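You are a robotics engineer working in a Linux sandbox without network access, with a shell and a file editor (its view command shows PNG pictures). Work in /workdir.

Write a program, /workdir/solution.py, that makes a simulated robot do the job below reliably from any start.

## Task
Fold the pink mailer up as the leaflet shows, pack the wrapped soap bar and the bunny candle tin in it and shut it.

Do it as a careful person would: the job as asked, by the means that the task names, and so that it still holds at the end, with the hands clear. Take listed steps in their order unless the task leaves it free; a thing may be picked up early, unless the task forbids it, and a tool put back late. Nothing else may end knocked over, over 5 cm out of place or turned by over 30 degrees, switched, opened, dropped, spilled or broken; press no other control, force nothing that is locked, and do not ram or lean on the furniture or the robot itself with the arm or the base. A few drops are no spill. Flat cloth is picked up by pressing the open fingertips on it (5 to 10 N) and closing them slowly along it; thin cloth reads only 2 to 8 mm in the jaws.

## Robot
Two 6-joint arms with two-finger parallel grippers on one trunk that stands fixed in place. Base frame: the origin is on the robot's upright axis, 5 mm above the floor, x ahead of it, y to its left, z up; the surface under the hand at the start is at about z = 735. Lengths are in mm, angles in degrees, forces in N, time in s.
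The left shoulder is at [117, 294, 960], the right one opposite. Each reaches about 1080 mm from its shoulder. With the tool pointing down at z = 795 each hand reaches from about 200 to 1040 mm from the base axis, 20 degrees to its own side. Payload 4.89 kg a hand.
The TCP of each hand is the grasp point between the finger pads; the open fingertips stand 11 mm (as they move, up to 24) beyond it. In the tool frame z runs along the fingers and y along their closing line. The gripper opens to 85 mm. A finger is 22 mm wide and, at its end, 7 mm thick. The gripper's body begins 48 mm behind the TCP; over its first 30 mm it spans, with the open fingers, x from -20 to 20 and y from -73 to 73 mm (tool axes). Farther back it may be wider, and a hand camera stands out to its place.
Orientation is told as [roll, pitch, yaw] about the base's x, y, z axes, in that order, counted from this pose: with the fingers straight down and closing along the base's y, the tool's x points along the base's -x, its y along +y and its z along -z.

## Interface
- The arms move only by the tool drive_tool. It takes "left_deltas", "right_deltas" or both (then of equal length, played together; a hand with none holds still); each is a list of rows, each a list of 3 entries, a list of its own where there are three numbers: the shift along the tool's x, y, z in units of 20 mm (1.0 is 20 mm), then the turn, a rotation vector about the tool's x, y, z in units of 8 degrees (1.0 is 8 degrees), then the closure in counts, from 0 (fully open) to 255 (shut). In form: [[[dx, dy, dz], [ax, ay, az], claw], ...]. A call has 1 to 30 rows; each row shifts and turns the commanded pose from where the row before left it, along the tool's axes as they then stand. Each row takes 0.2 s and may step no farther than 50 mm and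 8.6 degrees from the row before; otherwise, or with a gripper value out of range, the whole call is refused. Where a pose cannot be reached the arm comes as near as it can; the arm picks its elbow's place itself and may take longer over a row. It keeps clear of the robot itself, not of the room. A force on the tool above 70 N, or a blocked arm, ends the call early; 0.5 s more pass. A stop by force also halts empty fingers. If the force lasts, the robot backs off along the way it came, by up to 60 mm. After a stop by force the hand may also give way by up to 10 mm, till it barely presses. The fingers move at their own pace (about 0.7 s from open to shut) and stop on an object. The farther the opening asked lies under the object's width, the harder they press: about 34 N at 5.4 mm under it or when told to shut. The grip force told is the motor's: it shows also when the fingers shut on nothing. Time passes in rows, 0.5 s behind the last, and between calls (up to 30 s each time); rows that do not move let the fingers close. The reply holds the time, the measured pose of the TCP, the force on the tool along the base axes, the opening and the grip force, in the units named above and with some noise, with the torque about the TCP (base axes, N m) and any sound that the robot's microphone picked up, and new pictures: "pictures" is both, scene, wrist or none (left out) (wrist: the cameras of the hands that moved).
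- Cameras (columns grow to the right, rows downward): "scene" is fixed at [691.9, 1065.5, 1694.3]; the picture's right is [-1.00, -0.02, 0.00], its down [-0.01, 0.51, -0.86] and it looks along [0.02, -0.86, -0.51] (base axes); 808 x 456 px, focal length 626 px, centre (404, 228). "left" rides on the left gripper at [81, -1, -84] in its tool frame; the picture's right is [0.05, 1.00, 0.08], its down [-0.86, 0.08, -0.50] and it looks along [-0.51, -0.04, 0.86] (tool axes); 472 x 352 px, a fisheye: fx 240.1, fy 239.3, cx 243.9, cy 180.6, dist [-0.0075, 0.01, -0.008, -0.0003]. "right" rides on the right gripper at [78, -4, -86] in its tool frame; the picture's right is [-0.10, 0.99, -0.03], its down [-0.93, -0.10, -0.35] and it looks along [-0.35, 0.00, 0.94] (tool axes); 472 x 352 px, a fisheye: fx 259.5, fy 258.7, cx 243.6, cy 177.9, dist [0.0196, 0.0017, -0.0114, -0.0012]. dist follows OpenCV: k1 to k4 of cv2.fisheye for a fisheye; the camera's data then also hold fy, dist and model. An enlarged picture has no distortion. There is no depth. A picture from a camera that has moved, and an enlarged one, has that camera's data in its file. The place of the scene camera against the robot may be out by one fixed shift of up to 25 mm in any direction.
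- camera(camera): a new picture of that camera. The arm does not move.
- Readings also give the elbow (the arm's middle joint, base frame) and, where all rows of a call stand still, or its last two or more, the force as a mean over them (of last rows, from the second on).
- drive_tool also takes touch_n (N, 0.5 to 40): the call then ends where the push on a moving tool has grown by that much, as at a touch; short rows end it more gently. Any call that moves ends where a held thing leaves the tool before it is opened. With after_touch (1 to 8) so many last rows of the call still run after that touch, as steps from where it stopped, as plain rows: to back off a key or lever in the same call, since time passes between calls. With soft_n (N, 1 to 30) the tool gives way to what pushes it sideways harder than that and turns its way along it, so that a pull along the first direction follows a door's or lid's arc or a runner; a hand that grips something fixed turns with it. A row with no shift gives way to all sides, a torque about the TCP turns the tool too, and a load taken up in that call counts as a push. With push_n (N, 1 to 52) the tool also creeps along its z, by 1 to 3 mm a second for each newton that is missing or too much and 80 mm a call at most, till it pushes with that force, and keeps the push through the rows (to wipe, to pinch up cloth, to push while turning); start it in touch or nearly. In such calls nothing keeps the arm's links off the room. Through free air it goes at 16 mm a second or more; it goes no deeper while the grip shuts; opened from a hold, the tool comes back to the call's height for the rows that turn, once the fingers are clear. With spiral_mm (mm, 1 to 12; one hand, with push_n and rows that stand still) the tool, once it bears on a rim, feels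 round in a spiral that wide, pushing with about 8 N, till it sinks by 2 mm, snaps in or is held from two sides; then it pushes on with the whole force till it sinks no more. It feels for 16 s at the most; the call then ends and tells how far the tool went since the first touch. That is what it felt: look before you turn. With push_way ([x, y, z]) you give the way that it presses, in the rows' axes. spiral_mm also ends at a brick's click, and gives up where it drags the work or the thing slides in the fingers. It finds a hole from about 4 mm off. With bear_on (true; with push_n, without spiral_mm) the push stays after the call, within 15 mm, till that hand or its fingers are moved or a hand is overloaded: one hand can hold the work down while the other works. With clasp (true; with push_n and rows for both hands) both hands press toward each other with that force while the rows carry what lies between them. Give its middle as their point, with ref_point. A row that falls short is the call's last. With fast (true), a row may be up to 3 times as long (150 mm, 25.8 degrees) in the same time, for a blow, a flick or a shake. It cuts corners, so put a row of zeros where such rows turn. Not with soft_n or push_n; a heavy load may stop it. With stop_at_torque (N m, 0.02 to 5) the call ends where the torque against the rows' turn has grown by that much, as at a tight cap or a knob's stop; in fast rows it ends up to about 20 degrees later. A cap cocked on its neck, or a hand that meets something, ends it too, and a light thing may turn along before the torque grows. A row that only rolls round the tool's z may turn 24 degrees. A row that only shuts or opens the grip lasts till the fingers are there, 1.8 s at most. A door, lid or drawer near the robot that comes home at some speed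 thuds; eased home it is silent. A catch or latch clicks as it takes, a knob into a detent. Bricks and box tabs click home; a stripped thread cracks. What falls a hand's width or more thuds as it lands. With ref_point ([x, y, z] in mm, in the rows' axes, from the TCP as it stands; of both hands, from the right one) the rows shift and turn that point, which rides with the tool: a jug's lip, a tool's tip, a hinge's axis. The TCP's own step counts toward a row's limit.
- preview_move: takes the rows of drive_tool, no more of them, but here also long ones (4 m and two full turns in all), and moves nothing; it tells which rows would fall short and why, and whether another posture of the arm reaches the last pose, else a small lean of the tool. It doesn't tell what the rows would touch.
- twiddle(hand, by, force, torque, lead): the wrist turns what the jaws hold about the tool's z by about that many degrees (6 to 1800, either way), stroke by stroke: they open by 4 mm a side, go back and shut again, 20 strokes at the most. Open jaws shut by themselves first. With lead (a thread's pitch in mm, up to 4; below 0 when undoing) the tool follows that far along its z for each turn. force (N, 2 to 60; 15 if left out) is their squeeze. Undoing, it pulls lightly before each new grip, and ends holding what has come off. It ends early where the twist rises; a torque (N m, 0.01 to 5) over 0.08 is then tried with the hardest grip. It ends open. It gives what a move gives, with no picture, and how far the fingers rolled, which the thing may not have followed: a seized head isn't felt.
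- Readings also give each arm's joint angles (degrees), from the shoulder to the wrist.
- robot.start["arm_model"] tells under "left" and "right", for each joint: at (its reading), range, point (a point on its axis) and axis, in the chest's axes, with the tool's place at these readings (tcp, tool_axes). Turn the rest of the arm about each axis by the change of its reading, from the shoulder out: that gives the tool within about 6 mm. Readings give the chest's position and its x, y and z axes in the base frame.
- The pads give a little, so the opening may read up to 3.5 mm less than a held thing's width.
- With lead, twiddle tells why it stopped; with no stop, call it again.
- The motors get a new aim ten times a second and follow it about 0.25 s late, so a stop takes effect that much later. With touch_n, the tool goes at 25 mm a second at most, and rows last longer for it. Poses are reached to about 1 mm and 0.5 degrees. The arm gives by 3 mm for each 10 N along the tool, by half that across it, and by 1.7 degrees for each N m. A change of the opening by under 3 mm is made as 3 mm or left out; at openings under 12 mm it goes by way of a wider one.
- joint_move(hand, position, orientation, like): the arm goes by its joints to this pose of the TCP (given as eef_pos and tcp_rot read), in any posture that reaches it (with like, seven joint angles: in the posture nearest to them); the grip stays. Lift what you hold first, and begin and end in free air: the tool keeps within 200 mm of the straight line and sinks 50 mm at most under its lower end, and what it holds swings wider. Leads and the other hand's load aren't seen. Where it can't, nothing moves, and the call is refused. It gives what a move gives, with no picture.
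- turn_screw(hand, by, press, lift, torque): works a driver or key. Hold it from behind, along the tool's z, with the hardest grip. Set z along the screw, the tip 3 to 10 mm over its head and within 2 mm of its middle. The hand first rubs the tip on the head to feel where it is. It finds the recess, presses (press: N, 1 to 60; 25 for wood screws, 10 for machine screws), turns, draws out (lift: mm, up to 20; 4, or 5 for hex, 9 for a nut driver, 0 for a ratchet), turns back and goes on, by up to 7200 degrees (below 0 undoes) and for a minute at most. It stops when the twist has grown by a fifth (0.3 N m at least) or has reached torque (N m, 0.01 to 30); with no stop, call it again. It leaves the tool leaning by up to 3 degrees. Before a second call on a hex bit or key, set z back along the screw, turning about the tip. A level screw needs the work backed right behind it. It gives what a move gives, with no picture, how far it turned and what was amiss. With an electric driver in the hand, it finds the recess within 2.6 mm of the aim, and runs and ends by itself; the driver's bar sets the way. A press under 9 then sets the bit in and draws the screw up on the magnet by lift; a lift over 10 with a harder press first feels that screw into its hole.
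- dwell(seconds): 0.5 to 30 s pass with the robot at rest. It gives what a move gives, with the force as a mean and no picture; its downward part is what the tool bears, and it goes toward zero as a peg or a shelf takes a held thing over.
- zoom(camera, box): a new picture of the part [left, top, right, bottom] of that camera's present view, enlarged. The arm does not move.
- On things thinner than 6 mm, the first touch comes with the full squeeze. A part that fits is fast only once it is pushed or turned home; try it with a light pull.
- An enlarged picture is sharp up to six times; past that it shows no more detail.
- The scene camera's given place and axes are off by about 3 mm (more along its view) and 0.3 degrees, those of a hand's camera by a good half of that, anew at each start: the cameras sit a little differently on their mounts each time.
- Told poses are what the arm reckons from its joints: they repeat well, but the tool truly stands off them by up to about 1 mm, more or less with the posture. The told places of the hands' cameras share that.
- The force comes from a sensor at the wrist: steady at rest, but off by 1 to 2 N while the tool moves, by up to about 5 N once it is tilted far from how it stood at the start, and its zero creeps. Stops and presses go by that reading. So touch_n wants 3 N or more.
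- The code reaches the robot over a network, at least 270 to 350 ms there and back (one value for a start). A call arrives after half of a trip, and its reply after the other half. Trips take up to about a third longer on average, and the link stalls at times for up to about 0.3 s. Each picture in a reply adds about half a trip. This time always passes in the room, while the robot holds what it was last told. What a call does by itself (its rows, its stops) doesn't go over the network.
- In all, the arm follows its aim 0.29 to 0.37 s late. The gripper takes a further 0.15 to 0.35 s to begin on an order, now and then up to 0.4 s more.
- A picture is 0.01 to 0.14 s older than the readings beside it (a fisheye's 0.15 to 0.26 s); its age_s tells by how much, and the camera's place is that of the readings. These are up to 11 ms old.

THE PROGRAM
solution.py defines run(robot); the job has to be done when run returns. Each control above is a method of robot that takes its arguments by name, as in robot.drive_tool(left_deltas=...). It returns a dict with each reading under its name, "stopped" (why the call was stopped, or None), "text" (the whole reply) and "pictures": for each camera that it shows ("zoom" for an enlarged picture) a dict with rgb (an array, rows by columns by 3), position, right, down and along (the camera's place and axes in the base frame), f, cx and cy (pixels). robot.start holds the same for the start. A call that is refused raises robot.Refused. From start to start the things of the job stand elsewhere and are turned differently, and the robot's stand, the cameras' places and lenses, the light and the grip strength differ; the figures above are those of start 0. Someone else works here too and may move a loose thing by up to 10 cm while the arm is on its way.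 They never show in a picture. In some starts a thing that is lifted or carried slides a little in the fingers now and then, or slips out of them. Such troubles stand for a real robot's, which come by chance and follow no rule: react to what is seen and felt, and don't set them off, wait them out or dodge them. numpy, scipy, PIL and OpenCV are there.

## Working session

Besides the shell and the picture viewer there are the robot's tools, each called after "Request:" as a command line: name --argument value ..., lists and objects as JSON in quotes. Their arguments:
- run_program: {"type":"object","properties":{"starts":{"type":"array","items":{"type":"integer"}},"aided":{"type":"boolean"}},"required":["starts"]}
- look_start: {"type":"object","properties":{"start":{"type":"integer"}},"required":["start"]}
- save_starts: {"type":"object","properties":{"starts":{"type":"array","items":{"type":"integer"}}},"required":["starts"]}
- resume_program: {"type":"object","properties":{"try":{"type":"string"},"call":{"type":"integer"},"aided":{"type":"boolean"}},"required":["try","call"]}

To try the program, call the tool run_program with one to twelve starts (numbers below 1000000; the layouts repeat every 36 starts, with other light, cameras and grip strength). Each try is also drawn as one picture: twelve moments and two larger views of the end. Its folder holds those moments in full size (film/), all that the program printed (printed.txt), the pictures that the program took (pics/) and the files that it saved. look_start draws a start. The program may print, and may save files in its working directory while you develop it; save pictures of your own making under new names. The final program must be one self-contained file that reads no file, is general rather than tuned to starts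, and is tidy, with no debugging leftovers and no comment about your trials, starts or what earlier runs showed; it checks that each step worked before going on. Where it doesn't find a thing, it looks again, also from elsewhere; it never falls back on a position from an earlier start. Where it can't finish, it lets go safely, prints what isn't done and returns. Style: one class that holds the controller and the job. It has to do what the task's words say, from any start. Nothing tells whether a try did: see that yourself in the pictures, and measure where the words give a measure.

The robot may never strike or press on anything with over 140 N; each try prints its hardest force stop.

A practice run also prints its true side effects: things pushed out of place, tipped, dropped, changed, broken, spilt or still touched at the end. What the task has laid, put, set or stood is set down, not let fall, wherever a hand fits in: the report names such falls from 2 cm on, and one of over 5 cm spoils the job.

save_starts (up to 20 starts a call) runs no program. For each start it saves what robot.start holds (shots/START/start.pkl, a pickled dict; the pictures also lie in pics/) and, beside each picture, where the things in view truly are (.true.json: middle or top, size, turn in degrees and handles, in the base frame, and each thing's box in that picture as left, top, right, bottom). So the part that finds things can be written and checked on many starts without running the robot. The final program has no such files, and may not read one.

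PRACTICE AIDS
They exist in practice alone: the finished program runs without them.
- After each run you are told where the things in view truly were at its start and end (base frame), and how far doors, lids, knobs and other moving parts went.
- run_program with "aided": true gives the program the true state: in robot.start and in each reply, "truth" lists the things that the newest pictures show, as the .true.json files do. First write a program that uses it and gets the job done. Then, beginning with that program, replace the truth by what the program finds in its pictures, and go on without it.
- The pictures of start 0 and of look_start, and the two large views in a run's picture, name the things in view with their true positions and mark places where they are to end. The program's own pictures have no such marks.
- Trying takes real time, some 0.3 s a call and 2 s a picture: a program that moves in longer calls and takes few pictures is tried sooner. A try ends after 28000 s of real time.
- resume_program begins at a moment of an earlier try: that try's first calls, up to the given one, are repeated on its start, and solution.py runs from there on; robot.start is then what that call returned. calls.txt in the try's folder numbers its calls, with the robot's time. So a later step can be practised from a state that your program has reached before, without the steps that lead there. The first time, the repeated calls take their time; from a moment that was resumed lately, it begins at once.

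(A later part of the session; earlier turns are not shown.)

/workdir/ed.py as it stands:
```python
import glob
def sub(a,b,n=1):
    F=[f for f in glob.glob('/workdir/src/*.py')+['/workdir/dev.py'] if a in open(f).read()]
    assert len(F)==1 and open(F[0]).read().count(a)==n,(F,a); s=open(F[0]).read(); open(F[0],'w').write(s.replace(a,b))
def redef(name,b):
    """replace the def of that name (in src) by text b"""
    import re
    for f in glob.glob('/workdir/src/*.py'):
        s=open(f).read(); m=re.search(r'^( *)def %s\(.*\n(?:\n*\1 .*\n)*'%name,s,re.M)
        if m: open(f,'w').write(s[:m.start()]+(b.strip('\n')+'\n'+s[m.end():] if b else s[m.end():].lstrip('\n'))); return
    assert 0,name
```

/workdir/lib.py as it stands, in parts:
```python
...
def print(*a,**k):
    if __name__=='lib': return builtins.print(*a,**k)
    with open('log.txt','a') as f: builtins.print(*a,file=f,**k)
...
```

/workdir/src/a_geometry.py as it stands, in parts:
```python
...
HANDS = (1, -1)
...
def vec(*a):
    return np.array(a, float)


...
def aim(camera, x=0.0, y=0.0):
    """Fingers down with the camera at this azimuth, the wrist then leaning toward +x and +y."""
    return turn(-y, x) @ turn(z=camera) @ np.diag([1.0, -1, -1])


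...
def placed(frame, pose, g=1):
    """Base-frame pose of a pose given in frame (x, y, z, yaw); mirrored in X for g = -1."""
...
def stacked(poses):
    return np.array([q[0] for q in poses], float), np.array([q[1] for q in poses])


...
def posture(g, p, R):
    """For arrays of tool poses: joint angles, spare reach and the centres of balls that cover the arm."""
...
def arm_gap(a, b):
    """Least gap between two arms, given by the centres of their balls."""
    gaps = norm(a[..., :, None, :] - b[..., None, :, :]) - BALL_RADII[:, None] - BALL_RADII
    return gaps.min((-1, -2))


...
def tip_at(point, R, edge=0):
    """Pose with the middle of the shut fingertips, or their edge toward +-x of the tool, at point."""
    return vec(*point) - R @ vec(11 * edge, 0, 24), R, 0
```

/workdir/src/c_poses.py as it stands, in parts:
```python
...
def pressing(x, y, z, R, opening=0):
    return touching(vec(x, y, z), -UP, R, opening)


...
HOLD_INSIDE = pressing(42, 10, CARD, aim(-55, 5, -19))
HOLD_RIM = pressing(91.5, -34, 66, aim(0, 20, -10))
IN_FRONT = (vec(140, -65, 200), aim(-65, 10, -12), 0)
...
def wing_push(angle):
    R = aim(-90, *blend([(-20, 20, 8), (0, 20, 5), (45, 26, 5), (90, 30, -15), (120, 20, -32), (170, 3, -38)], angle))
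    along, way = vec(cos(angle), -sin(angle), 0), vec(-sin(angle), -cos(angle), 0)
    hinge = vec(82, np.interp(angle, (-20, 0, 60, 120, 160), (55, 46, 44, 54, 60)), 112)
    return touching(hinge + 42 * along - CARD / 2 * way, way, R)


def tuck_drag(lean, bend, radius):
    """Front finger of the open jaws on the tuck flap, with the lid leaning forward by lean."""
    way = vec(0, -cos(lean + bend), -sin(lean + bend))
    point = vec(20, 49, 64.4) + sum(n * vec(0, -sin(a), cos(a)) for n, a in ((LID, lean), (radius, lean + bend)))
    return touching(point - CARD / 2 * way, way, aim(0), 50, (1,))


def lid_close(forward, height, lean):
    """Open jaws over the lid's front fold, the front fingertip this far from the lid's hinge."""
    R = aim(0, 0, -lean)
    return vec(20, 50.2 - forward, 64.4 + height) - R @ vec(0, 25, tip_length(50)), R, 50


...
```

```bash
cd /workdir && cat src/f_steps* dev.py vw.py
```

```text
    # ------------------------------------------------------------ folding

    def survey(self):
        """Finds the mailer, the table's edges, the items and whatever else stands there."""
        views = [self.photo(g) for g in HANDS]
        for x, lean in ((450, 14), (560, -16)):
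            self.travel({g: (vec(x, -220 * g, 1170) + self.attempt * vec(25, 10 * g, -25), aim(180, lean), 85)
                         for g in HANDS})
            views += [self.photo(g) for g in HANDS]
        self.search(views, (700, -50), (330, 700), range(0, 360, 5))
        if self.fit(views, self.springy, reach=(25, 12, 5), level=True) < 0.6:
            raise RuntimeError("the mailer was not found")
        self.find_table(views)
        if len(self.find_items(views, self.frame, 700, 4)) < len(ITEMS):
            raise RuntimeError("the soap and the tin were not both found")
        self.map_things(views)

    def expect(self, name, least, most):
        if not least <= self.folds[name] <= most:
            raise RuntimeError(f"the fold {name} stands at {self.folds[name]:.0f} degrees")

    def steady(self, g, pose, force=45):
        """Holds the mailer down for hand g, which then checks that it has stayed in place."""
        self.hold(-g, placed(self.frame, pose, -g), force)
        if self.look([g]) > 10:
            raise RuntimeError("the mailer has shifted")

    def lift_flap(self, g, hinge, out, length, R, first=36, second=60):
        """Pries a flat flap up by its cut edge, then gets under it and raises it farther."""
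        hinge, out = vec(*hinge, 0), vec(*out, 0)
        edge = -np.sign(R[:, 0] @ out)

        def at(radius, angle, height):
            return tip_at(hinge + radius * (out * cos(angle) + UP * sin(angle)) + UP * height, R, edge)

        self.move(g, *(at(length + 8, 0, z) for z in (35, 6, 1, -3.5)))
        floor = self.fingertip(g, edge)[2]
        self.move(g, at(length - 5, 0, floor - 3), step=4)
        length = (self.fingertip(g, edge) - hinge) @ out
        self.move(g, *(at(length - np.interp(a, (0, 8, first), (5, 8.5, 9)), a, floor - np.interp(a, (0, 8), (2, 0)))
                       for a in (1.5, 3, 5, 7, 9, 12, 15, *np.linspace(19, first, 5))))
        rest = 0.6 * (first - 12)
        below = floor + 1 - length * sin(rest)
        self.move(g, at(length - 7, first - 8, floor), at(length - 3, rest + 6, floor), at(length + 4, rest + 2, floor),
                  at(length + 3, 0, floor + 1),
                  *(at(length - np.interp(a, (20, 45), (5, 1)), a, below) for a in np.linspace(rest + 1, second, 9)))

    def fold_front_wall(self):
        _, g, x, camera, holding = self.plan_front_wall()
        R, edge = aim(camera), np.sign(camera)
        lookout = opened(tip_at((g * x, -100, 190), R), 85)
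        self.travel({g: placed(self.frame, lookout, g), -g: shifted(holding, z=120)})
        self.hold(-g, holding)
        self.frame[2] += (self.measured(-g)[0] - holding[0])[2]
        if self.look([g], "front") > 25:
            raise RuntimeError("the mailer has shifted")

        def behind(angle):
            return tip_at(wall_face(g * x, -1, angle, 55), R, edge)

        self.lift_flap(g, (g * x, -HALF_DEPTH), (0, -1), WALL, R)
        self.move(g, *map(behind, range(80, 161, 10)))
        self.robot.dwell(seconds=9)
        self.move(g, *map(behind, range(140, 69, -14)), tip_at((g * x, -75, 95), R, edge), lookout)
        self.folds.update({"front": 89, ("front ear", 1): -20, ("front ear", -1): -20})
        self.springy |= set(self.folds)
        self.look([g], "front")
        self.expect("front", 75, 105)
        self.rise(-g, 200)

    def carry(self):
        """Takes the blank by its front wall to where both hands can work on it."""
        self.plan_spot()
        _, g, way = self.plan_carry()
        over = opened(shifted(way[0], z=150), 85)
        self.travel({g: over, -g: self.parking(-g, [over, *way])})
        before = self.frame
        if self.look([g]) > 8:
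            raise RuntimeError("the mailer has shifted")
        self.frame = before
        self.drive(g, opened(shifted(way[0], z=60), 60), opened(way[0], 60), step=25)
        if not 1.5 < self.grip(g, 0) < 6:
            raise RuntimeError("the front wall is not in the jaws")
        self.drive(g, *way[1:], step=12)
        self.grip(g, 50)
        self.rise(g, 150)
        self.frame = vec(*self.spot[:2], self.frame[2], self.spot[3])
        self.gather(LOOKOUT)
        if self.look(HANDS) > 25:
            raise RuntimeError("the mailer has not arrived")

    def calibrate(self):
        """Looks at the blank from several sides, to learn how the cameras sit on the hands."""
        views = []
        for g in HANDS:
            self.move(-g, shifted(HOME, z=80))
            for pose in CALIBRATION:
                self.move(g, pose, rest=1)
                views.append(self.photo(g))
        self.gather(LOOKOUT)
        if self.fit(views, self.springy, calibrate=True) < 0.6:
            raise RuntimeError("the views of the mailer do not agree")

    def curl_tuck(self):
        """Bends the tuck flap up, so that a finger can get under the lid."""
        g = self.lid_hand
        self.steady(g, HOLD_BASE, 49)
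        self.move(g, tip_at((100, 200, 110), aim(-45)), tip_at((0, 285, 60), aim(-90)))
        self.lift_flap(g, (0, 214), (0, 1), 56.8, aim(-90), second=76)
        self.move(g, *(tip_at(point, aim(-90), 1) for point in ((0, 245, 36), (0, 275, 30), (0, 275, 70))), LOOKOUT)
        self.folds["tuck"] = 36
        self.springy.add("tuck")
        self.look([g], "tuck")
        self.expect("tuck", 27, 70)

    def fold_back_wall(self):
        g = self.lid_hand
        self.curl_tuck()
        self.move(g, *(tip_at((x, 252, z), LEDGE, 1) for x, z in ((94, 70), (92, 18.5), (70, 18.5), (62, 19))))
        self.move(g, *(under_lid(a, 62) for a in (8, 12, 16, 21, 27)),
                  *map(under_lid, range(34, 105, 7)), rest=10)
        self.move(g, *map(under_lid, range(94, 43, -10)))
        self.move(-g, backed(HOLD_BASE, 90), shifted(HOLD_SIDE, z=90))
        self.hold(-g, placed(self.frame, HOLD_SIDE, -g))
        self.move(g, *map(under_lid, range(54, 105, 10)))
        self.move(g, *map(back_push, (98, 105, 112)), step=15)
        self.move(g, *map(back_push, (120, 128)), step=15)
        self.move(g, *map(back_push, (136, 146, 156, 165)), step=15)
        self.robot.dwell(seconds=9)
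        self.move(g, *map(back_push, (140, 128, 112, 98, 80)),
                  tip_at((60, 125, 190), aim(180, 20)), tip_at((200, 130, 170), aim(-90)), shifted(HOME, z=60), LOOKOUT)
        self.rise(-g, 120)
        self.folds.update({"back": 89, "lid": 4, ("back ear", 1): -16, ("back ear", -1): -16})
        self.springy |= set(self.folds)
        self.gather(LOOKOUT)
        self.look(HANDS, "back")
        self.expect("back", 78, 100)

    def fold_ears(self, g):
        ears = [("back ear", g), ("front ear", g)]
        self.steady(g, HOLD_SIDE)
        for side in (1, -1):
            beside = shifted(ear_push(side, -30), 12, 14 * side)
            if side > 0:
                self.move(g, tip_at((195, 30, 190), aim(15, 20)), tip_at((185, 70, 90), aim(30, 30, 10)))
                self.move(g, shifted(beside, 20, 0, 30), beside)
            else:
                self.move(g, tip_at((150, -20, 85), beside[1]), shifted(beside, z=75), beside)
            self.move(g, *(ear_push(side, a) for a in (*range(-30, 151, 15), 160)), rest=8)
            self.move(g, *(ear_push(side, a) for a in (140, 120, 100)), shifted(ear_push(side, 100), 30, 0, 20))
        self.move(g, tip_at((160, -10, 130), aim(-90, 15)))
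        self.rise(-g, 120)
        self.folds.update(dict.fromkeys(ears, 88))
        self.gather(LOOKOUT)
        self.look(HANDS, *ears)
        for ear in ears:
            self.expect(ear, 55, 125)

    def square_walls(self, g):
        """Pushes the front and back walls fully upright."""
        def front(a):
            return touching(wall_face(70, -1, a, 52), vec(0, sin(a), cos(a)), aim(-90, 20, -5))

        def back(a):
            return touching(wall_face(60, 1, a, 148), vec(0, -1, 0), aim(-90, 20))

        self.move(g, shifted(front(60), 110, 0, 130), shifted(front(60), 80, 0, 60), front(60))
        self.move(g, front(95), front(70), step=6)
        self.move(g, shifted(front(70), 90, 0, 30), (vec(190, -20, 200), aim(-90, 20), 0),
                  shifted(back(70), 110, 0, 30), back(70))
        self.move(g, back(98), back(75), step=10)
        self.move(g, shifted(back(70), 120, 0, 20))

    def roll_side(self, g):
        """Raises a side wall, rolls its inner half over the ears and presses its tab home."""
        if ("outer", -g) in self.folds:
            self.move(-g, opened(IN_FRONT, 26), backed(astride(68, 26), 90), astride(68, 26), step=25)
            self.move(-g, astride(60, 5), rest=3)
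            if not 6 < self.measured(-g)[2] < 13:
                raise RuntimeError("the finished side wall is not in the jaws")
            self.look([g])
        else:
            self.move(-g, *WAY_INSIDE)
            self.steady(g, HOLD_INSIDE)
            self.square_walls(g)
        self.move(g, tip_at((240, -21, 140), aim(0)))
        self.lift_flap(g, (161, -21), (1, 0), WALL, aim(0), 42, 66)
        self.move(g, *(side_push(a, 68 - a / 5, 49) for a in range(20, 91, 10)), step=10, rest=8)
        self.move(g, side_push(65, 38, 49), side_push(38, 22, 49), side_push(38, 22, 21))
        self.move(g, *(side_push(a, 5 + a / 2, 21) for a in range(50, 91, 10)), step=10)
        self.move(g, *(straddle(140, 21, 19, 14, camera) for camera in range(-15, -91, -15)))
        self.move(g, *(straddle(*row) for row in ((155, 23, 20, 15), (170, 26, 20, 16), (185, 29, 18, 18),
                                                  (200, 31, 15, 20), (215, 34, 12, 23), (230, 38, 9, 26),
                                                  (245, 44, 5, 29), (256, 49, 2, 32))), step=4, rest=1)
        self.move(g, astride(73, 14), step=3, rest=2)
        clicks = self.clicks
        for height, opening in ((72, 9), (52, 9), (46, 4), (72, 4), (72, 9), (46, 9)):
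            self.move(g, astride(height, opening), step=3, rest=4)
            if self.clicks > clicks:
                break
        else:
            raise RuntimeError("the side wall's tab did not click home")
        self.move(g, astride(48, 9), step=3, rest=2)
        self.folds.update({("outer", g): 90, ("rim", g): 92, ("inner", g): 88,
                           ("front ear", g): 90, ("back ear", g): 90, "front": 89, "back": 90})
        self.springy &= {"lid", "tuck"}
        for hand in (g, -g):
            if ("outer", hand) in self.folds:
                self.move(hand, astride(68, 9), astride(68, 26), rest=3)
                self.move(hand, backed(astride(68, 26), 90), opened(IN_FRONT, 26))
            else:
                self.move(hand, *WAY_INSIDE[::-1])
        self.gather(LOOKOUT)
        self.look(HANDS, ("outer", g))
        self.expect(("outer", g), 80, 100)

    # ------------------------------------------------------------ packing and shutting

    def pack(self, name):
        _, g, grip, way = self.plan_pack(name, self.items[name], self.frame)
        self.gather(shifted(HOME, z=110))
        lookout = self.plan_lookout(g, self.items[name], way[0])
        self.travel({g: shifted(lookout, z=130), -g: self.parking(-g, [lookout, *way])})
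        self.drive(g, lookout, rest=1)
        before = self.items[name]
        if name not in self.find_items([self.photo(g)], before, 200, 1.5):
            raise RuntimeError(f"the {name} is not where it was")
        _, g, grip, way = self.plan_pack(name, self.items[name], self.frame)
        self.drive(g, way[2], rest=1)
        self.photo(g)
        if self.drive(g, way[1], step=5, touch_n=10):
            raise RuntimeError(f"the fingers did not get round the {name}")
        width = self.grip(g, ITEMS[name][1] - 14)
        if abs(width - ITEMS[name][1]) > 9:
            raise RuntimeError(f"the {name} is not in the jaws")
        self.photo(g)
        self.drive(g, *(opened(pose, width - 8) for pose in way[2:]), step=25, rest=1)
        self.photo(g)
        del self.items[name]
        x = -20 * g if self.items else 24 * self.free_side
        inside = placed(self.frame, shifted(opened(grip, width - 8), x, 2, CARD))
        self.drive(g, shifted(inside, z=75))
        self.drive(g, shifted(inside, z=-3), step=5, touch_n=6)
        self.grip(g, width + 10)
        self.drive(g, *(opened(pose, width + 10) for pose in (shifted(inside, z=65), way[-1])))
        if self.items:
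            self.free_side = g
            R = aim(-90, 0, -26)
            self.move(g, *(tip_at(point, R) for point in ((30, -35, 90), (30, 2, 12))), step=15)
            self.move(g, tip_at((width / 2 + 9 - 44, 2, 12), R), step=5)
            self.move(g, *(tip_at(point, R) for point in ((5, 2, 14), (5, -40, 100))))
        self.move(g, IN_FRONT)
        self.gather(LOOKOUT)
        self.look(HANDS)

    def fold_wing(self, g):
        self.steady(g, HOLD_RIM, 35)
        first = wing_push(-20)
        self.move(g, (vec(220, -20, 190), first[1], 0), shifted(first, 70, 0, 30), first)
        self.move(g, *map(wing_push, (*range(0, 151, 15), 158)), rest=15)
        self.move(g, wing_push(140), wing_push(125), shifted(wing_push(110), y=-30), (vec(200, -40, 190), aim(-60), 0))
        self.rise(-g, 130)
        self.folds["wing", g] = 93
        self.gather(LOOKOUT)
        self.look(HANDS, ("wing", g))
        self.expect(("wing", g), 80, 125)

    def shut(self):
        """Folds the tuck flap down, steers it in behind the front wall and presses the lid home."""
        g = self.lid_hand
        self.steady(g, HOLD_RIM, 35)
        first = tuck_drag(-8, 25, 46)
        self.move(g, shifted(first, z=40), first)
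        self.move(g, *(tuck_drag(*row) for row in ((6, 36, 46), (9, 50, 45), (12, 65, 44), (15, 80, 42), (18, 95, 39),
                                                   (22, 105, 37), (30, 112, 36))), step=4)
        for row in ((80, 50, 5), (86, 32, 10), (88, 18, 15), (88, 10, 15), (88, 5, 15), (100, 14, 5), (112, 15, 0),
                    (126, 7, 0)):
            self.move(g, lid_close(*row), step=3)
            if self.force(g)[2] > 25:
                raise RuntimeError("the tuck flap did not go in")
        self.move(g, lid_close(130, 0, 0), lid_close(130, -12, 0), step=3)
        self.robot.dwell(seconds=8)
        for hand in HANDS:
            self.rise(hand, 160)
        self.folds.update({"lid": 90, "tuck": 90})
        self.gather(LOOKOUT)
        self.look(HANDS, "lid")
        self.expect("lid", 85, 100)

    def steps(self):
        yield "find the things", self.survey
        yield "fold the front wall up", self.fold_front_wall
        yield "move the mailer to a free spot", self.carry
        yield "measure the mailer's place", self.calibrate
        yield "fold the back wall up", self.fold_back_wall
        for g in HANDS:
            yield f"fold the {NAME[g]} ears in", self.fold_ears, g
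        for g in HANDS:
            yield f"roll the {NAME[g]} side wall in", self.roll_side, g
        for name in ("soap", "tin"):
            yield f"pack the {name}", self.pack, name
        for g in HANDS:
            yield f"fold the lid's {NAME[g]} wing", self.fold_wing, g
        yield "shut the lid", self.shut


# ---- dev wrapper
import pickle,traceback,os,time,zlib
np.set_printoptions(precision=1,suppress=True,linewidth=220)
def log(*a):
    with open('log.txt','a') as f: print(*a,file=f)
def short(n): return n[0]+n[-1] if isinstance(n,str) else 'lr'[n[1]>0]+''.join(w[0] for w in n[0].split())
class Spy:
    def __init__(s,r): s.r=r; s.n=0; s.start=r.start; s.Refused=r.Refused; s.truth={}; s.take(r.start); s.t=0; s.said={}
    def take(s,x):
        s.fresh={t['name']:t for t in x.get('truth') or []}; s.truth.update(s.fresh); s.t=x.get('time',getattr(s,'t',0)); return x
    def __getattr__(s,n):
        def f(**k):
            s.n+=1; x=s.take(getattr(s.r,n)(**k))
            e=' | '.join(l for l in x['text'].split('\n') if l.startswith('heard'))
            if e or (x.get('stopped') and n!='camera'): log('     !',s.n,e,(x.get('stopped') or '')[:70])
            return x
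        return f
class Dev(MailerJob):
    attempt=0
    def tr(s,all=False):
        o=[]; R=s.robot
        for n,t in sorted(R.fresh.items()):
            if 'now' in t and 'mailer' in n:
                if abs(t['now']-R.said.get(n,0))>1.5 or all and abs(t['now'])>1.5: o.append(''.join(w[0] for w in n.split()[2:])+'=%.0f'%t['now']); R.said[n]=t['now']
            elif n in('pink mailer','wrapped soap bar','bunny candle tin'):
                v=vec(*t['centre'],t['yaw'],t['tilt'])
                if np.abs(v-R.said.get(n,0)).max()>1.5 or all and n[0]=='p': o.append('%s@%s y%.1f t%d'%(n[0].upper(),s.local(v[:3]),wrap(t['yaw']-s.frame[3]),t['tilt'])); R.said[n]=v
        return ' '.join(o)
    def play(s,ways,rest=0,**k):
        n=max(map(len,ways.values())); W={g:(ways.get(g,[s.pose[g]])+ways.get(g,[s.pose[g]])[-1:]*n)[:n] for g in HANDS}; w=''
        gap=arm_gap(*(posture(g,*stacked(W[g]))[2] for g in HANDS)).min()
        if gap<8: w+=' GAP%d'%gap
        if s.distances is not None:
            for g in ways:
                r=s.room(g,*stacked(W[g]))[0].min()
                if r<0: w+=' ROOM%d'%r
        try: return super().play(ways,rest,**k)
        finally:
            B=turn(z=s.frame[3]); fn=[f for f in traceback.extract_stack() if f.name not in('play','drive','move','travel')][-1]
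            log(f'#{s.robot.n} {fn.name}:{fn.lineno}',*(f'{NAME[g][0]} e{((s.measured(g)[0]-s.pose[g][0])@B).round().astype(int)} F{(s.force(g)@B).round().astype(int)} o{s.measured(g)[2]:.0f}' for g in ways),s.tr(),w)
    def photo(s,g):
        v=super().photo(g); n=s.robot.n
        pickle.dump((dict({k:x for k,x in v.items() if k not in('colour','pale')}),s.measured(g),s.measured(-g),s.state(),s.robot.truth),open(f'view{n:03d}.pkl','wb')); return v
    def fit(s,views,free=(),*a,**k):
        q=super().fit(views,free,*a,**k)
        if k.get('reach')!=(20,8): log(f'   fit#{s.robot.n} n{len(views)} q{q:.2f}',' '.join('%s:%.0f'%(short(n),s.folds[n]) for n in sorted(free,key=short)),'|',s.tr(True),*(s.mount.values() if k.get('calibrate') else ()))
        return q
    def look(s,hands,*moved):
        if not TRUTH: return super().look(hands,*moved)
        for g in hands: s.photo(g)
        m=s.robot.truth['pink mailer']; s.frame=vec(*m['centre'][:2],s.frame[2],m['yaw']); log('   look',s.robot.n,s.tr(True)); return 0
    def state(s): return {k:v for k,v in s.__dict__.items() if k not in('robot','reading','distances')}
    def steps(s):
        for i,(text,f,*a) in enumerate(super().steps()):
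            if FIRST<=i<LAST:
                def step(i=i,f=f,a=a,text=text):
                    log(f'== {i} {text} call {s.robot.n} t{s.robot.t:.0f} cpu{time.process_time():.0f}',s.frame)
                    if not os.path.exists(f'state{i}.pkl'): pickle.dump((s.state(),s.robot.n),open(f'state{i}.pkl','wb'))
                    try: f(*a)
                    except Exception as e:
                        log('FAIL',i,repr(e) if isinstance(e,RuntimeError) else traceback.format_exc()); raise
                yield text,step
def run(robot):
    j=Dev(Spy(robot))
    if FIRST:
        d,j.robot.n=pickle.loads(zlib.decompress(STATE)); j.__dict__.update(d)
        solid=np.arange(0,700,MAP_STEP)[:,None,None]<j.heights; solid[0,0,0]=True; j.distances=(ndimage.distance_transform_edt(~solid)-.5)*MAP_STEP
    try:
        if RETRY: j.work()
        else:
            for _,f in j.steps(): f()
    except RuntimeError: pass
    finally: log('END t%.0f'%j.robot.t,j.tr(True))
# vw.py out run:call ... : pictures with the truth outline (green) and paleness
import pickle,glob,sys,os
exec(''.join(open(f).read() for f in sorted(glob.glob('/workdir/src/[a-f]*.py'))))
np.set_printoptions(precision=1,suppress=True,linewidth=200)
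TN={'front':'front wall','back':'back wall','lid':'lid','tuck':'tuck flap'}
for g in HANDS: TN.update({(k,g):NAME[g]+' '+v for k,v in {'front ear':'front ear','back ear':'back ear','outer':'outer wall','rim':'wall top','inner':'inner wall','wing':'lid wing'}.items()})
class Rb: start=pickle.load(open('/workdir/shots/4/start.pkl','rb'))
def lv(a):
    r,n=a.split(':'); r=r.replace('_','_start') if 'start' not in r else r
    pic,me,other,st,T=pickle.load(open(f'/workdir/runs/{r}/view{int(n):03d}.pkl','rb')); g=pic['hand']
    j=MailerJob(Rb); j.__dict__.update(st); j.me=me
    v=make_view(pic,g,me,posture(-g,*stacked([other]))[2][0])
    if 'pink mailer' in T:
        m=T['pink mailer']; j.tf=vec(*m['centre'][:2],m['foot_top_z'][0],m['yaw']); j.tfolds={k:T['pink mailer '+n]['now'] for k,n in TN.items() if 'pink mailer '+n in T}
    j.T=T; return j,v
def draw(j,v):
    im=cv2.resize(v['rgb'][:,:,::-1]//np.where(np.isnan(v['pale']),2,1)[...,None].astype(np.uint8),None,fx=1.5,fy=1.5,interpolation=cv2.INTER_CUBIC)
    m=silhouette(j.frame,j.folds,lambda q:1.5*project(v,q,j.mount[v['hand']])+.25,im.shape); im[(cv2.dilate(m,np.ones((3,3)))>m)&(np.indices(m.shape).sum(0)%2==0)]=(0,255,0); return im
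def sheet(ims,cols=2,f='/workdir/v/a.png'):
    ims=ims+[ims[0]*0]*(-len(ims)%cols); cv2.imwrite(f,np.vstack([np.hstack(ims[i:i+cols]) for i in range(0,len(ims),cols)]))
if __name__=='__main__': sheet([draw(*lv(a)) for a in sys.argv[1:]])
```

```bash
cd /workdir && cat dry.py && ./L 5 13 | head -40
```

```text
# kinematic dry run of steps 1.. on cached layouts
import os,sys
exec(open('t3.py').read().split("if __name__")[0]); J={int(s):job(int(s)) for s in sys.argv[1:]}
exec(open('solution.py').read()); FIRST=1; LAST=99
class R:
    class Refused(Exception): pass
    def __init__(s,S): s.start=S; s.st=dict(S,stopped=None,text='click')
    def drive_tool(s,**k):
        for h in ('left','right'):
            if h+'_deltas' in k:
                p=np.array(s.st[h+'_eef_pos']); Q=Rotation.from_euler('xyz',s.st[h+'_tcp_rot'],degrees=True).as_matrix()@aim(180); n=len(k[h+'_deltas']); assert n<=30
                for d,a,c in k[h+'_deltas']:
                    assert norm(d)<2.5 and norm(a)<1.07,(d,a)
                    p=p+Q@d*20; Q=Q@turn(*8*vec(*a)); s.st[h+'_opening']=85*(1-c/255)
                s.st[h+'_eef_pos']=p; s.st[h+'_tcp_rot']=Rotation.from_matrix(Q@aim(180).T).as_euler('xyz',degrees=True)
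        s.st['time']+=n*.2+.85
        return dict(s.st)
    def __getattr__(s,n): return lambda **k:dict(s.st)
import model
MN={'front':'fw','back':'bw','lid':'l','tuck':'tf'}
for g in HANDS: MN.update({(k,g):NAME[g][0]+v for k,v in {'front ear':'fe','back ear':'be','outer':'ow','rim':'wt','inner':'iw','wing':'lw'}.items()})
class D(Dev):
    def play(s,ways,*a,**k):
        fn=[f for f in traceback.extract_stack() if f.name not in('play','drive','move','travel','hold','rise','gather','grip','steady')][-1]
        if os.environ.get('C') and re.search(os.environ['C'],fn.name):
            B=turn(z=s.frame[3]); o={}
            A={MN[n]:v for n,v in s.folds.items()}
            if 'l' in A and A['l']<10: A['l']=8; A['tf']=38
            for g,w in ways.items():
                for i,(p,R,op) in enumerate(w):
                    for t in model.clear(s.local(p),B.T@R,op,A,4).split():
                        n,d=t.split(':')
                        if not re.search(os.environ.get('P','.'),n): continue
                        n=NAME[g][0]+'.'+n; o[n]=min(o.get(n,(9,0)),(float(d),i))
            if o: print(fn.name,fn.lineno,len(w),' '.join('%s:%d@%d'%(n,*d) for n,d in o.items()))
        return super().play(ways,*a,**k)
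    def look(s,*a): return 0
    def photo(s,g): pass
    def fit(s,*a,**k): return 1
    def find_items(s,*a): return ITEMS
    def hold(s,g,pose,f=0): s.drive(g,*[backed(pose,70)]*int(norm(s.pose[g][0]-pose[0])>70),pose)
    def measured(s,g): p=super().measured(g); return opened(p,9) if abs(p[2]-5)<.3 else p
    def grip(s,g,o): super().grip(g,o); return 3 if o==0 else 51
os.makedirs('/tmp/dry',exist_ok=True); os.chdir('/tmp/dry')
for s,k in J.items():
    open('log.txt','w'); j=D(Spy(R(k.robot.start))); j.__dict__.update({a:getattr(k,a) for a in('frame','items','table','heights','distances')})
    j.travel({g:(vec(560,-220*g,1170),aim(180,-16),85) for g in HANDS})
    for _,f in j.steps(): f()
    print(s,'t%.0f'%j.robot.t,j.robot.n,'; '.join(l.split()[1]+' '+' '.join(w for w in l.split() if w[:3] in('GAP','ROO')) for l in open('log.txt') if 'GAP' in l or 'ROOM' in l))
## /workdir/runs/038_start5
== 13 shut the lid call 249 t656 cpu3 [532. -136. 744.3 -93. ]
#252 hold:632 l e[0 1 10] F[-1 -3 21] o0 
#253 hold:637 l e[0 2 16] F[0 -3 34] o0 
 look 254 P@[0. 0. 1.7] y0.0 t0 bw=89 fw=90 lfe=90 liw=90 llw=94 low=90 lwt=89 riw=87 rlw=94 rwt=92 tf=34
#257 shut:1207 r e[-1 -1 2] F[1 0 4] o50 bw=91 l=28 tf=106 
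#258 shut:1211 r e[-1 -1 2] F[1 -1 4] o50 llw=100 l=34 
#259 shut:1211 r e[0 0 6] F[0 2 11] o51 llw=102 l=37 tf=112 
#260 shut:1211 r e[0 -1 5] F[4 -3 10] o52 llw=106 l=51 
#261 shut:1211 r e[-1 -1 10] F[4 -4 23] o53 l=53 
#262 shut:1211 r e[0 -1 15] F[5 -4 33] o54 
FAIL 13 RuntimeError('the tuck flap did not go in')
END t688 P@[-0.1 1. 1.7] y0.0 t0 bw=90 fw=90 lfe=89 liw=90 llw=106 low=90 lwt=89 l=53 riw=87 rlw=94 rwt=92 tf=113
```

```bash
cd /workdir && cat > /tmp/h.py <<'E'
exec(open('vw.py').read().split("if __name__")[0])
work=[tuck_drag(*r) for r in((-8,25,46),(15,80,42),(30,112,36))]+[lid_close(*r) for r in((80,50,5),(88,18,15),(88,5,15),(112,15,0),(130,-12,0))]
wing=[wing_push(a) for a in(0,90,120,158)]
for c,x,y in((0,20,-5),(0,15,-5),(0,15,5),(0,12,0),(0,20,5),(0,15,15),(0,10,10)):
    H=tip_at((99,-22,64),aim(c,x,y)); o=[]
    for W in(work,wing):
      for sp in(vec(532,-136,744,-93),vec(560,0,744,-90),vec(600,60,744,-75),vec(500,-60,744,-105)):
        o+=[min(arm_gap(posture(-g,*stacked([placed(sp,H,-g)]))[2],posture(g,*stacked([placed(sp,q,g) for q in W]))[2]).min() for g in HANDS)]
    print(c,x,y,np.array(o))
E
python3 /tmp/h.py
```

```text
0 20 -5 [26.9 26.9 26.9 26.9 70.9 70.9 70.9 70.9]
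0 15 -5 [15.4 15.4 15.4 15.4 59.6 59.6 59.6 59.6]
0 15 5 [20.  20.  20.  20.  58.6 58.6 58.6 58.6]
0 12 0 [10.2 10.2 10.2 10.2 51.8 51.8 51.8 51.8]
0 20 5 [30.9 30.9 30.9 30.9 70.  70.  70.  70. ]
0 15 15 [30.6 30.6 30.6 30.6 60.8 60.8 60.8 60.8]
0 10 10 [15.  15.  15.  15.  47.9 47.9 47.9 47.9]
```

```bash
cd /workdir && python3 - <<'E'
from ed import *
sub("HOLD_RIM = pressing(91.5, -34, 66, aim(0, 20, -10))","HOLD_RIM = tip_at((98.5, -22, 64.5), aim(0, 17))")
E
TRUTH=1 ./mk 99 038_start5 13
```

```text
resume 038_start5 call 249
```

Request:
resume_program --try "038_start5" --call 249 --aided true

```text
start 5: the program ran to its end; ended at 717 s after 25 calls; force stops 0; side effects: none; picture: runs/039_start5/film.png
truly, at the start (base frame, mm): pink mailer middle [613.0, -254.0, 746.0], turned -18.0 degrees; wrapped soap bar middle [658.0, 157.0, 756.0], turned 62.0 degrees; pink mailer inside top [614.0, -250.0, 748.0], turned -18.0 degrees; bunny candle tin middle [596.0, -501.0, 753.0], turned -140.0 degrees; pink mailer tuck flap middle [688.0, -24.0, 746.0], turned to -0.0 degrees (shut 90.0, open 0.0); pink mailer left lid wing middle [564.0, -65.0, 746.0], turned to 0.0 degrees (shut 90.0, open 0.0); striped carousel roof middle [634.0, 297.0, 768.0], turned -76.0 degrees; pink mailer lid middle [664.0, -98.0, 746.0], turned to -0.0 degrees (shut 90.0, open 0.0); pink mailer left front ear middle [480.0, -297.0, 746.0], turned to -0.0 degrees (shut 90.0, open 0.0); pink mailer left back ear middle [531.0, -142.0, 746.0], turned to 0.0 degrees (shut 90.0, open 0.0); pink mailer front wall middle [587.0, -333.0, 746.0], turned to 0.0 degrees (shut 90.0, open 0.0); pink mailer left wall top middle [461.0, -204.0, 746.0], turned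 to -0.0 degrees (shut 90.0, open 0.0); pink mailer left outer wall middle [494.0, -215.0, 746.0], turned to -0.0 degrees (shut 90.0, open 0.0); pink mailer left inner wall middle [429.0, -194.0, 746.0], turned to -0.0 degrees (shut 90.0, open 0.0); pink mailer right lid wing middle [764.0, -131.0, 746.0], turned to 0.0 degrees (shut 90.0, open 0.0); pink mailer back wall middle [639.0, -175.0, 746.0], turned to -0.0 degrees (shut 90.0, open 0.0)
truly, at the end (base frame, mm): pink mailer left wall top middle [536.0, -46.0, 809.0], turned to 88.8 degrees (shut 90.0, open 0.0); pink mailer right wall top middle [520.0, -226.0, 809.0], turned to 92.4 degrees (shut 90.0, open 0.0); pink mailer left lid wing middle [537.0, -56.0, 784.0], turned to 93.9 degrees (shut 90.0, open 0.0); pink mailer right lid wing middle [523.0, -216.0, 784.0], turned to 94.4 degrees (shut 90.0, open 0.0); pink mailer left outer wall middle [537.0, -43.0, 778.0], turned to 89.6 degrees (shut 90.0, open 0.0); pink mailer right outer wall middle [520.0, -229.0, 778.0], turned to 89.6 degrees (shut 90.0, open 0.0); pink mailer left inner wall middle [536.0, -50.0, 779.0], turned to 90.5 degrees (shut 90.0, open 0.0); pink mailer right inner wall middle [520.0, -222.0, 778.0], turned to 86.9 degrees (shut 90.0, open 0.0); pink mailer lid middle [529.0, -136.0, 807.0], turned to 91.4 degrees (shut 90.0, open 0.0); pink mailer front wall middle [477.0, -131.0, 778.0], turned to 89.3 degrees (shut 90.0, open 0.0); pink mailer back wall middle [579.0, -140.0, 778.0], turned to 91.1 degrees (shut 90.0, open 0.0); striped carousel roof middle [634.0, 297.0, 768.0], turned -76.0 degrees
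truly, parts that move: pink mailer tuck flap turns from 90 (shut) to 0 (open) degrees: -0 at the start, -0 to 114 on the way, 88.1 at the end; pink mailer left lid wing turns from 90 (shut) to 0 (open) degrees: 0 at the start, 0 to 164.6 on the way, 93.9 at the end; pink mailer lid turns from 90 (shut) to 0 (open) degrees: -0 at the start, -2.8 to 91.5 on the way, 91.4 at the end; pink mailer left front ear turns from 90 (shut) to 0 (open) degrees: -0 at the start, -0 to 91.4 on the way, 89.4 at the end; pink mailer left back ear turns from 90 (shut) to 0 (open) degrees: 0 at the start, 0 to 90.2 on the way, 90 at the end; pink mailer front wall turns from 90 (shut) to 0 (open) degrees: 0 at the start, 0 to 89.5 on the way, 89.3 at the end; pink mailer left wall top turns from 90 (shut) to 0 (open) degrees: -0 at the start, -0.7 to 94.9 on the way, 88.8 at the end; pink mailer left outer wall turns from 90 (shut) to 0 (open) degrees: -0 at the start, -0.1 to 90.5 on the way, 89.6 at the end
```

```bash
cd /workdir && ./L 5 13
```

```text
## /workdir/runs/039_start5
== 13 shut the lid call 249 t0 cpu1 [532. -136. 744.3 -93. ]
#250 hold:629 l e[-1 0 0] F[0 0 0] o0 B@[-23.2 2.8 11.7] y-19.0 t0 P@[0. 0. 1.7] y0.0 t0 bw=89 fw=90 lbe=89 lfe=89 liw=90 llw=94 low=90 lwt=89 rlw=94 rwt=92 tf=34 W@[50. 1.6 14.7] y91.0 t0 
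#252 hold:632 l e[0 1 10] F[-2 -5 22] o0 
#253 hold:637 l e[1 2 16] F[-2 -3 35] o0 
 look 254 P@[0. 0. 1.7] y0.0 t0 bw=89 fw=90 lfe=90 liw=90 llw=94 low=90 lwt=89 riw=87 rlw=94 rwt=92 tf=34
#257 shut:1207 r e[0 -1 2] F[1 -1 4] o50 bw=91 l=28 tf=106 
#258 shut:1211 r e[-1 -1 2] F[1 -1 4] o50 l=34 
#259 shut:1211 r e[0 -2 1] F[0 -1 3] o50 l=46 tf=111 
#260 shut:1211 r e[0 -2 2] F[1 -2 3] o50 l=54 tf=113 
#261 shut:1211 r e[0 -2 2] F[1 -3 5] o51 l=59 
#262 shut:1211 r e[0 -2 5] F[2 -4 10] o52 l=62 
#263 shut:1211 r e[0 0 2] F[2 6 1] o51 B@[-22.1 0.8 11.7] y-21.0 t0 P@[1.2 -2.9 1.7] y-2.0 t0 l=65 tf=106 W@[51.1 -1.3 14.7] y89.0 t0 
 ! 264 stopped in row 3 (right hand): the held thing left the tool; the comma
#265 shut:1211 l e[2 2 16] F[2 -4 37] o0 l=71 row=90 tf=103 W@[52.2 -3.3 14.7] y89.0 t0 
#266 shut:1211 r e[-1 1 0] F[0 4 1] o50 l=74 tf=102 
#267 shut:1211 r e[0 1 0] F[1 3 2] o50 l=84 tf=95 
#268 shut:1214 r e[0 3 8] F[1 5 18] o52 l=92 tf=88 
 look 274 P@[0. 0. 1.7] y0.0 t0 bw=91 fw=89 lfe=89 liw=90 llw=94 low=90 lwt=89 l=91 riw=87 rlw=94 row=90 rwt=92
END t716 P@[0. 0. 1.7] y0.0 t0 bw=91 fw=89 lfe=89 liw=90 llw=94 low=90 lwt=89 l=91 riw=87 rlw=94 row=90 rwt=92
```

View /workdir/runs/039_start5/film.png

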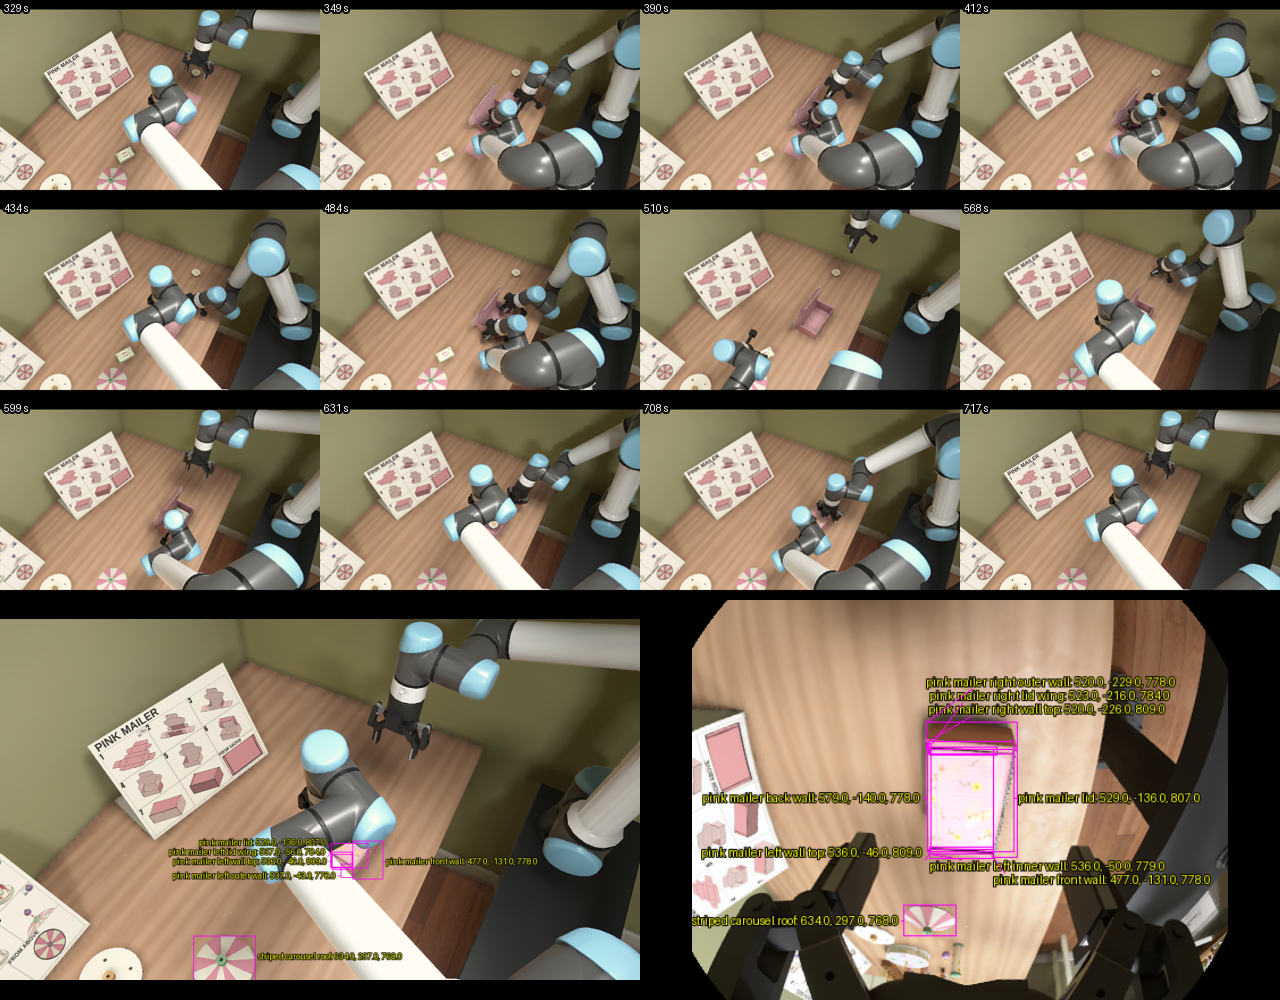

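```bash
cd /workdir && for r in 034_start5 034_start6 035_start4 035_start5 035_start6 036_start5 037_start5 038_start5 039_start5; do echo $r $(ls runs/$r/view*.pkl | sed 's/.*view//; s/.pkl//'); done; python3 vw.py 039_5:273 039_5:274 038_5:248 038_5:249 036_5:119 036_5:120
```

```text
034_start5 002 003 005 006 008 009 015 023
034_start6 002 003 005 006 008 009 016 024
035_start4 001 002 004 005 007 008 014 022 026 033 034 037 039 041 044 046 048 054 061 075 076 081 094 095 100 113 114 119
035_start5 001 002 004 005 007 008 014 022 025 033 034 037 039 041 044 046 048 054 061 075 076 081
035_start6 001 002 004 005 007 008 015 023 026 034 035 038 040 042 045 047 049 055 062 076 077 082 095 096 101 114 115
036_start5 054 061 079 080 085 099 100 105 119 120 125
037_start5 125
038_start5 125 155 156 159 183 184 188 190 193 195 205 206 210 212 215 217 224 225 230 236 237 242 248 249 254
039_start5 254 273 274
```

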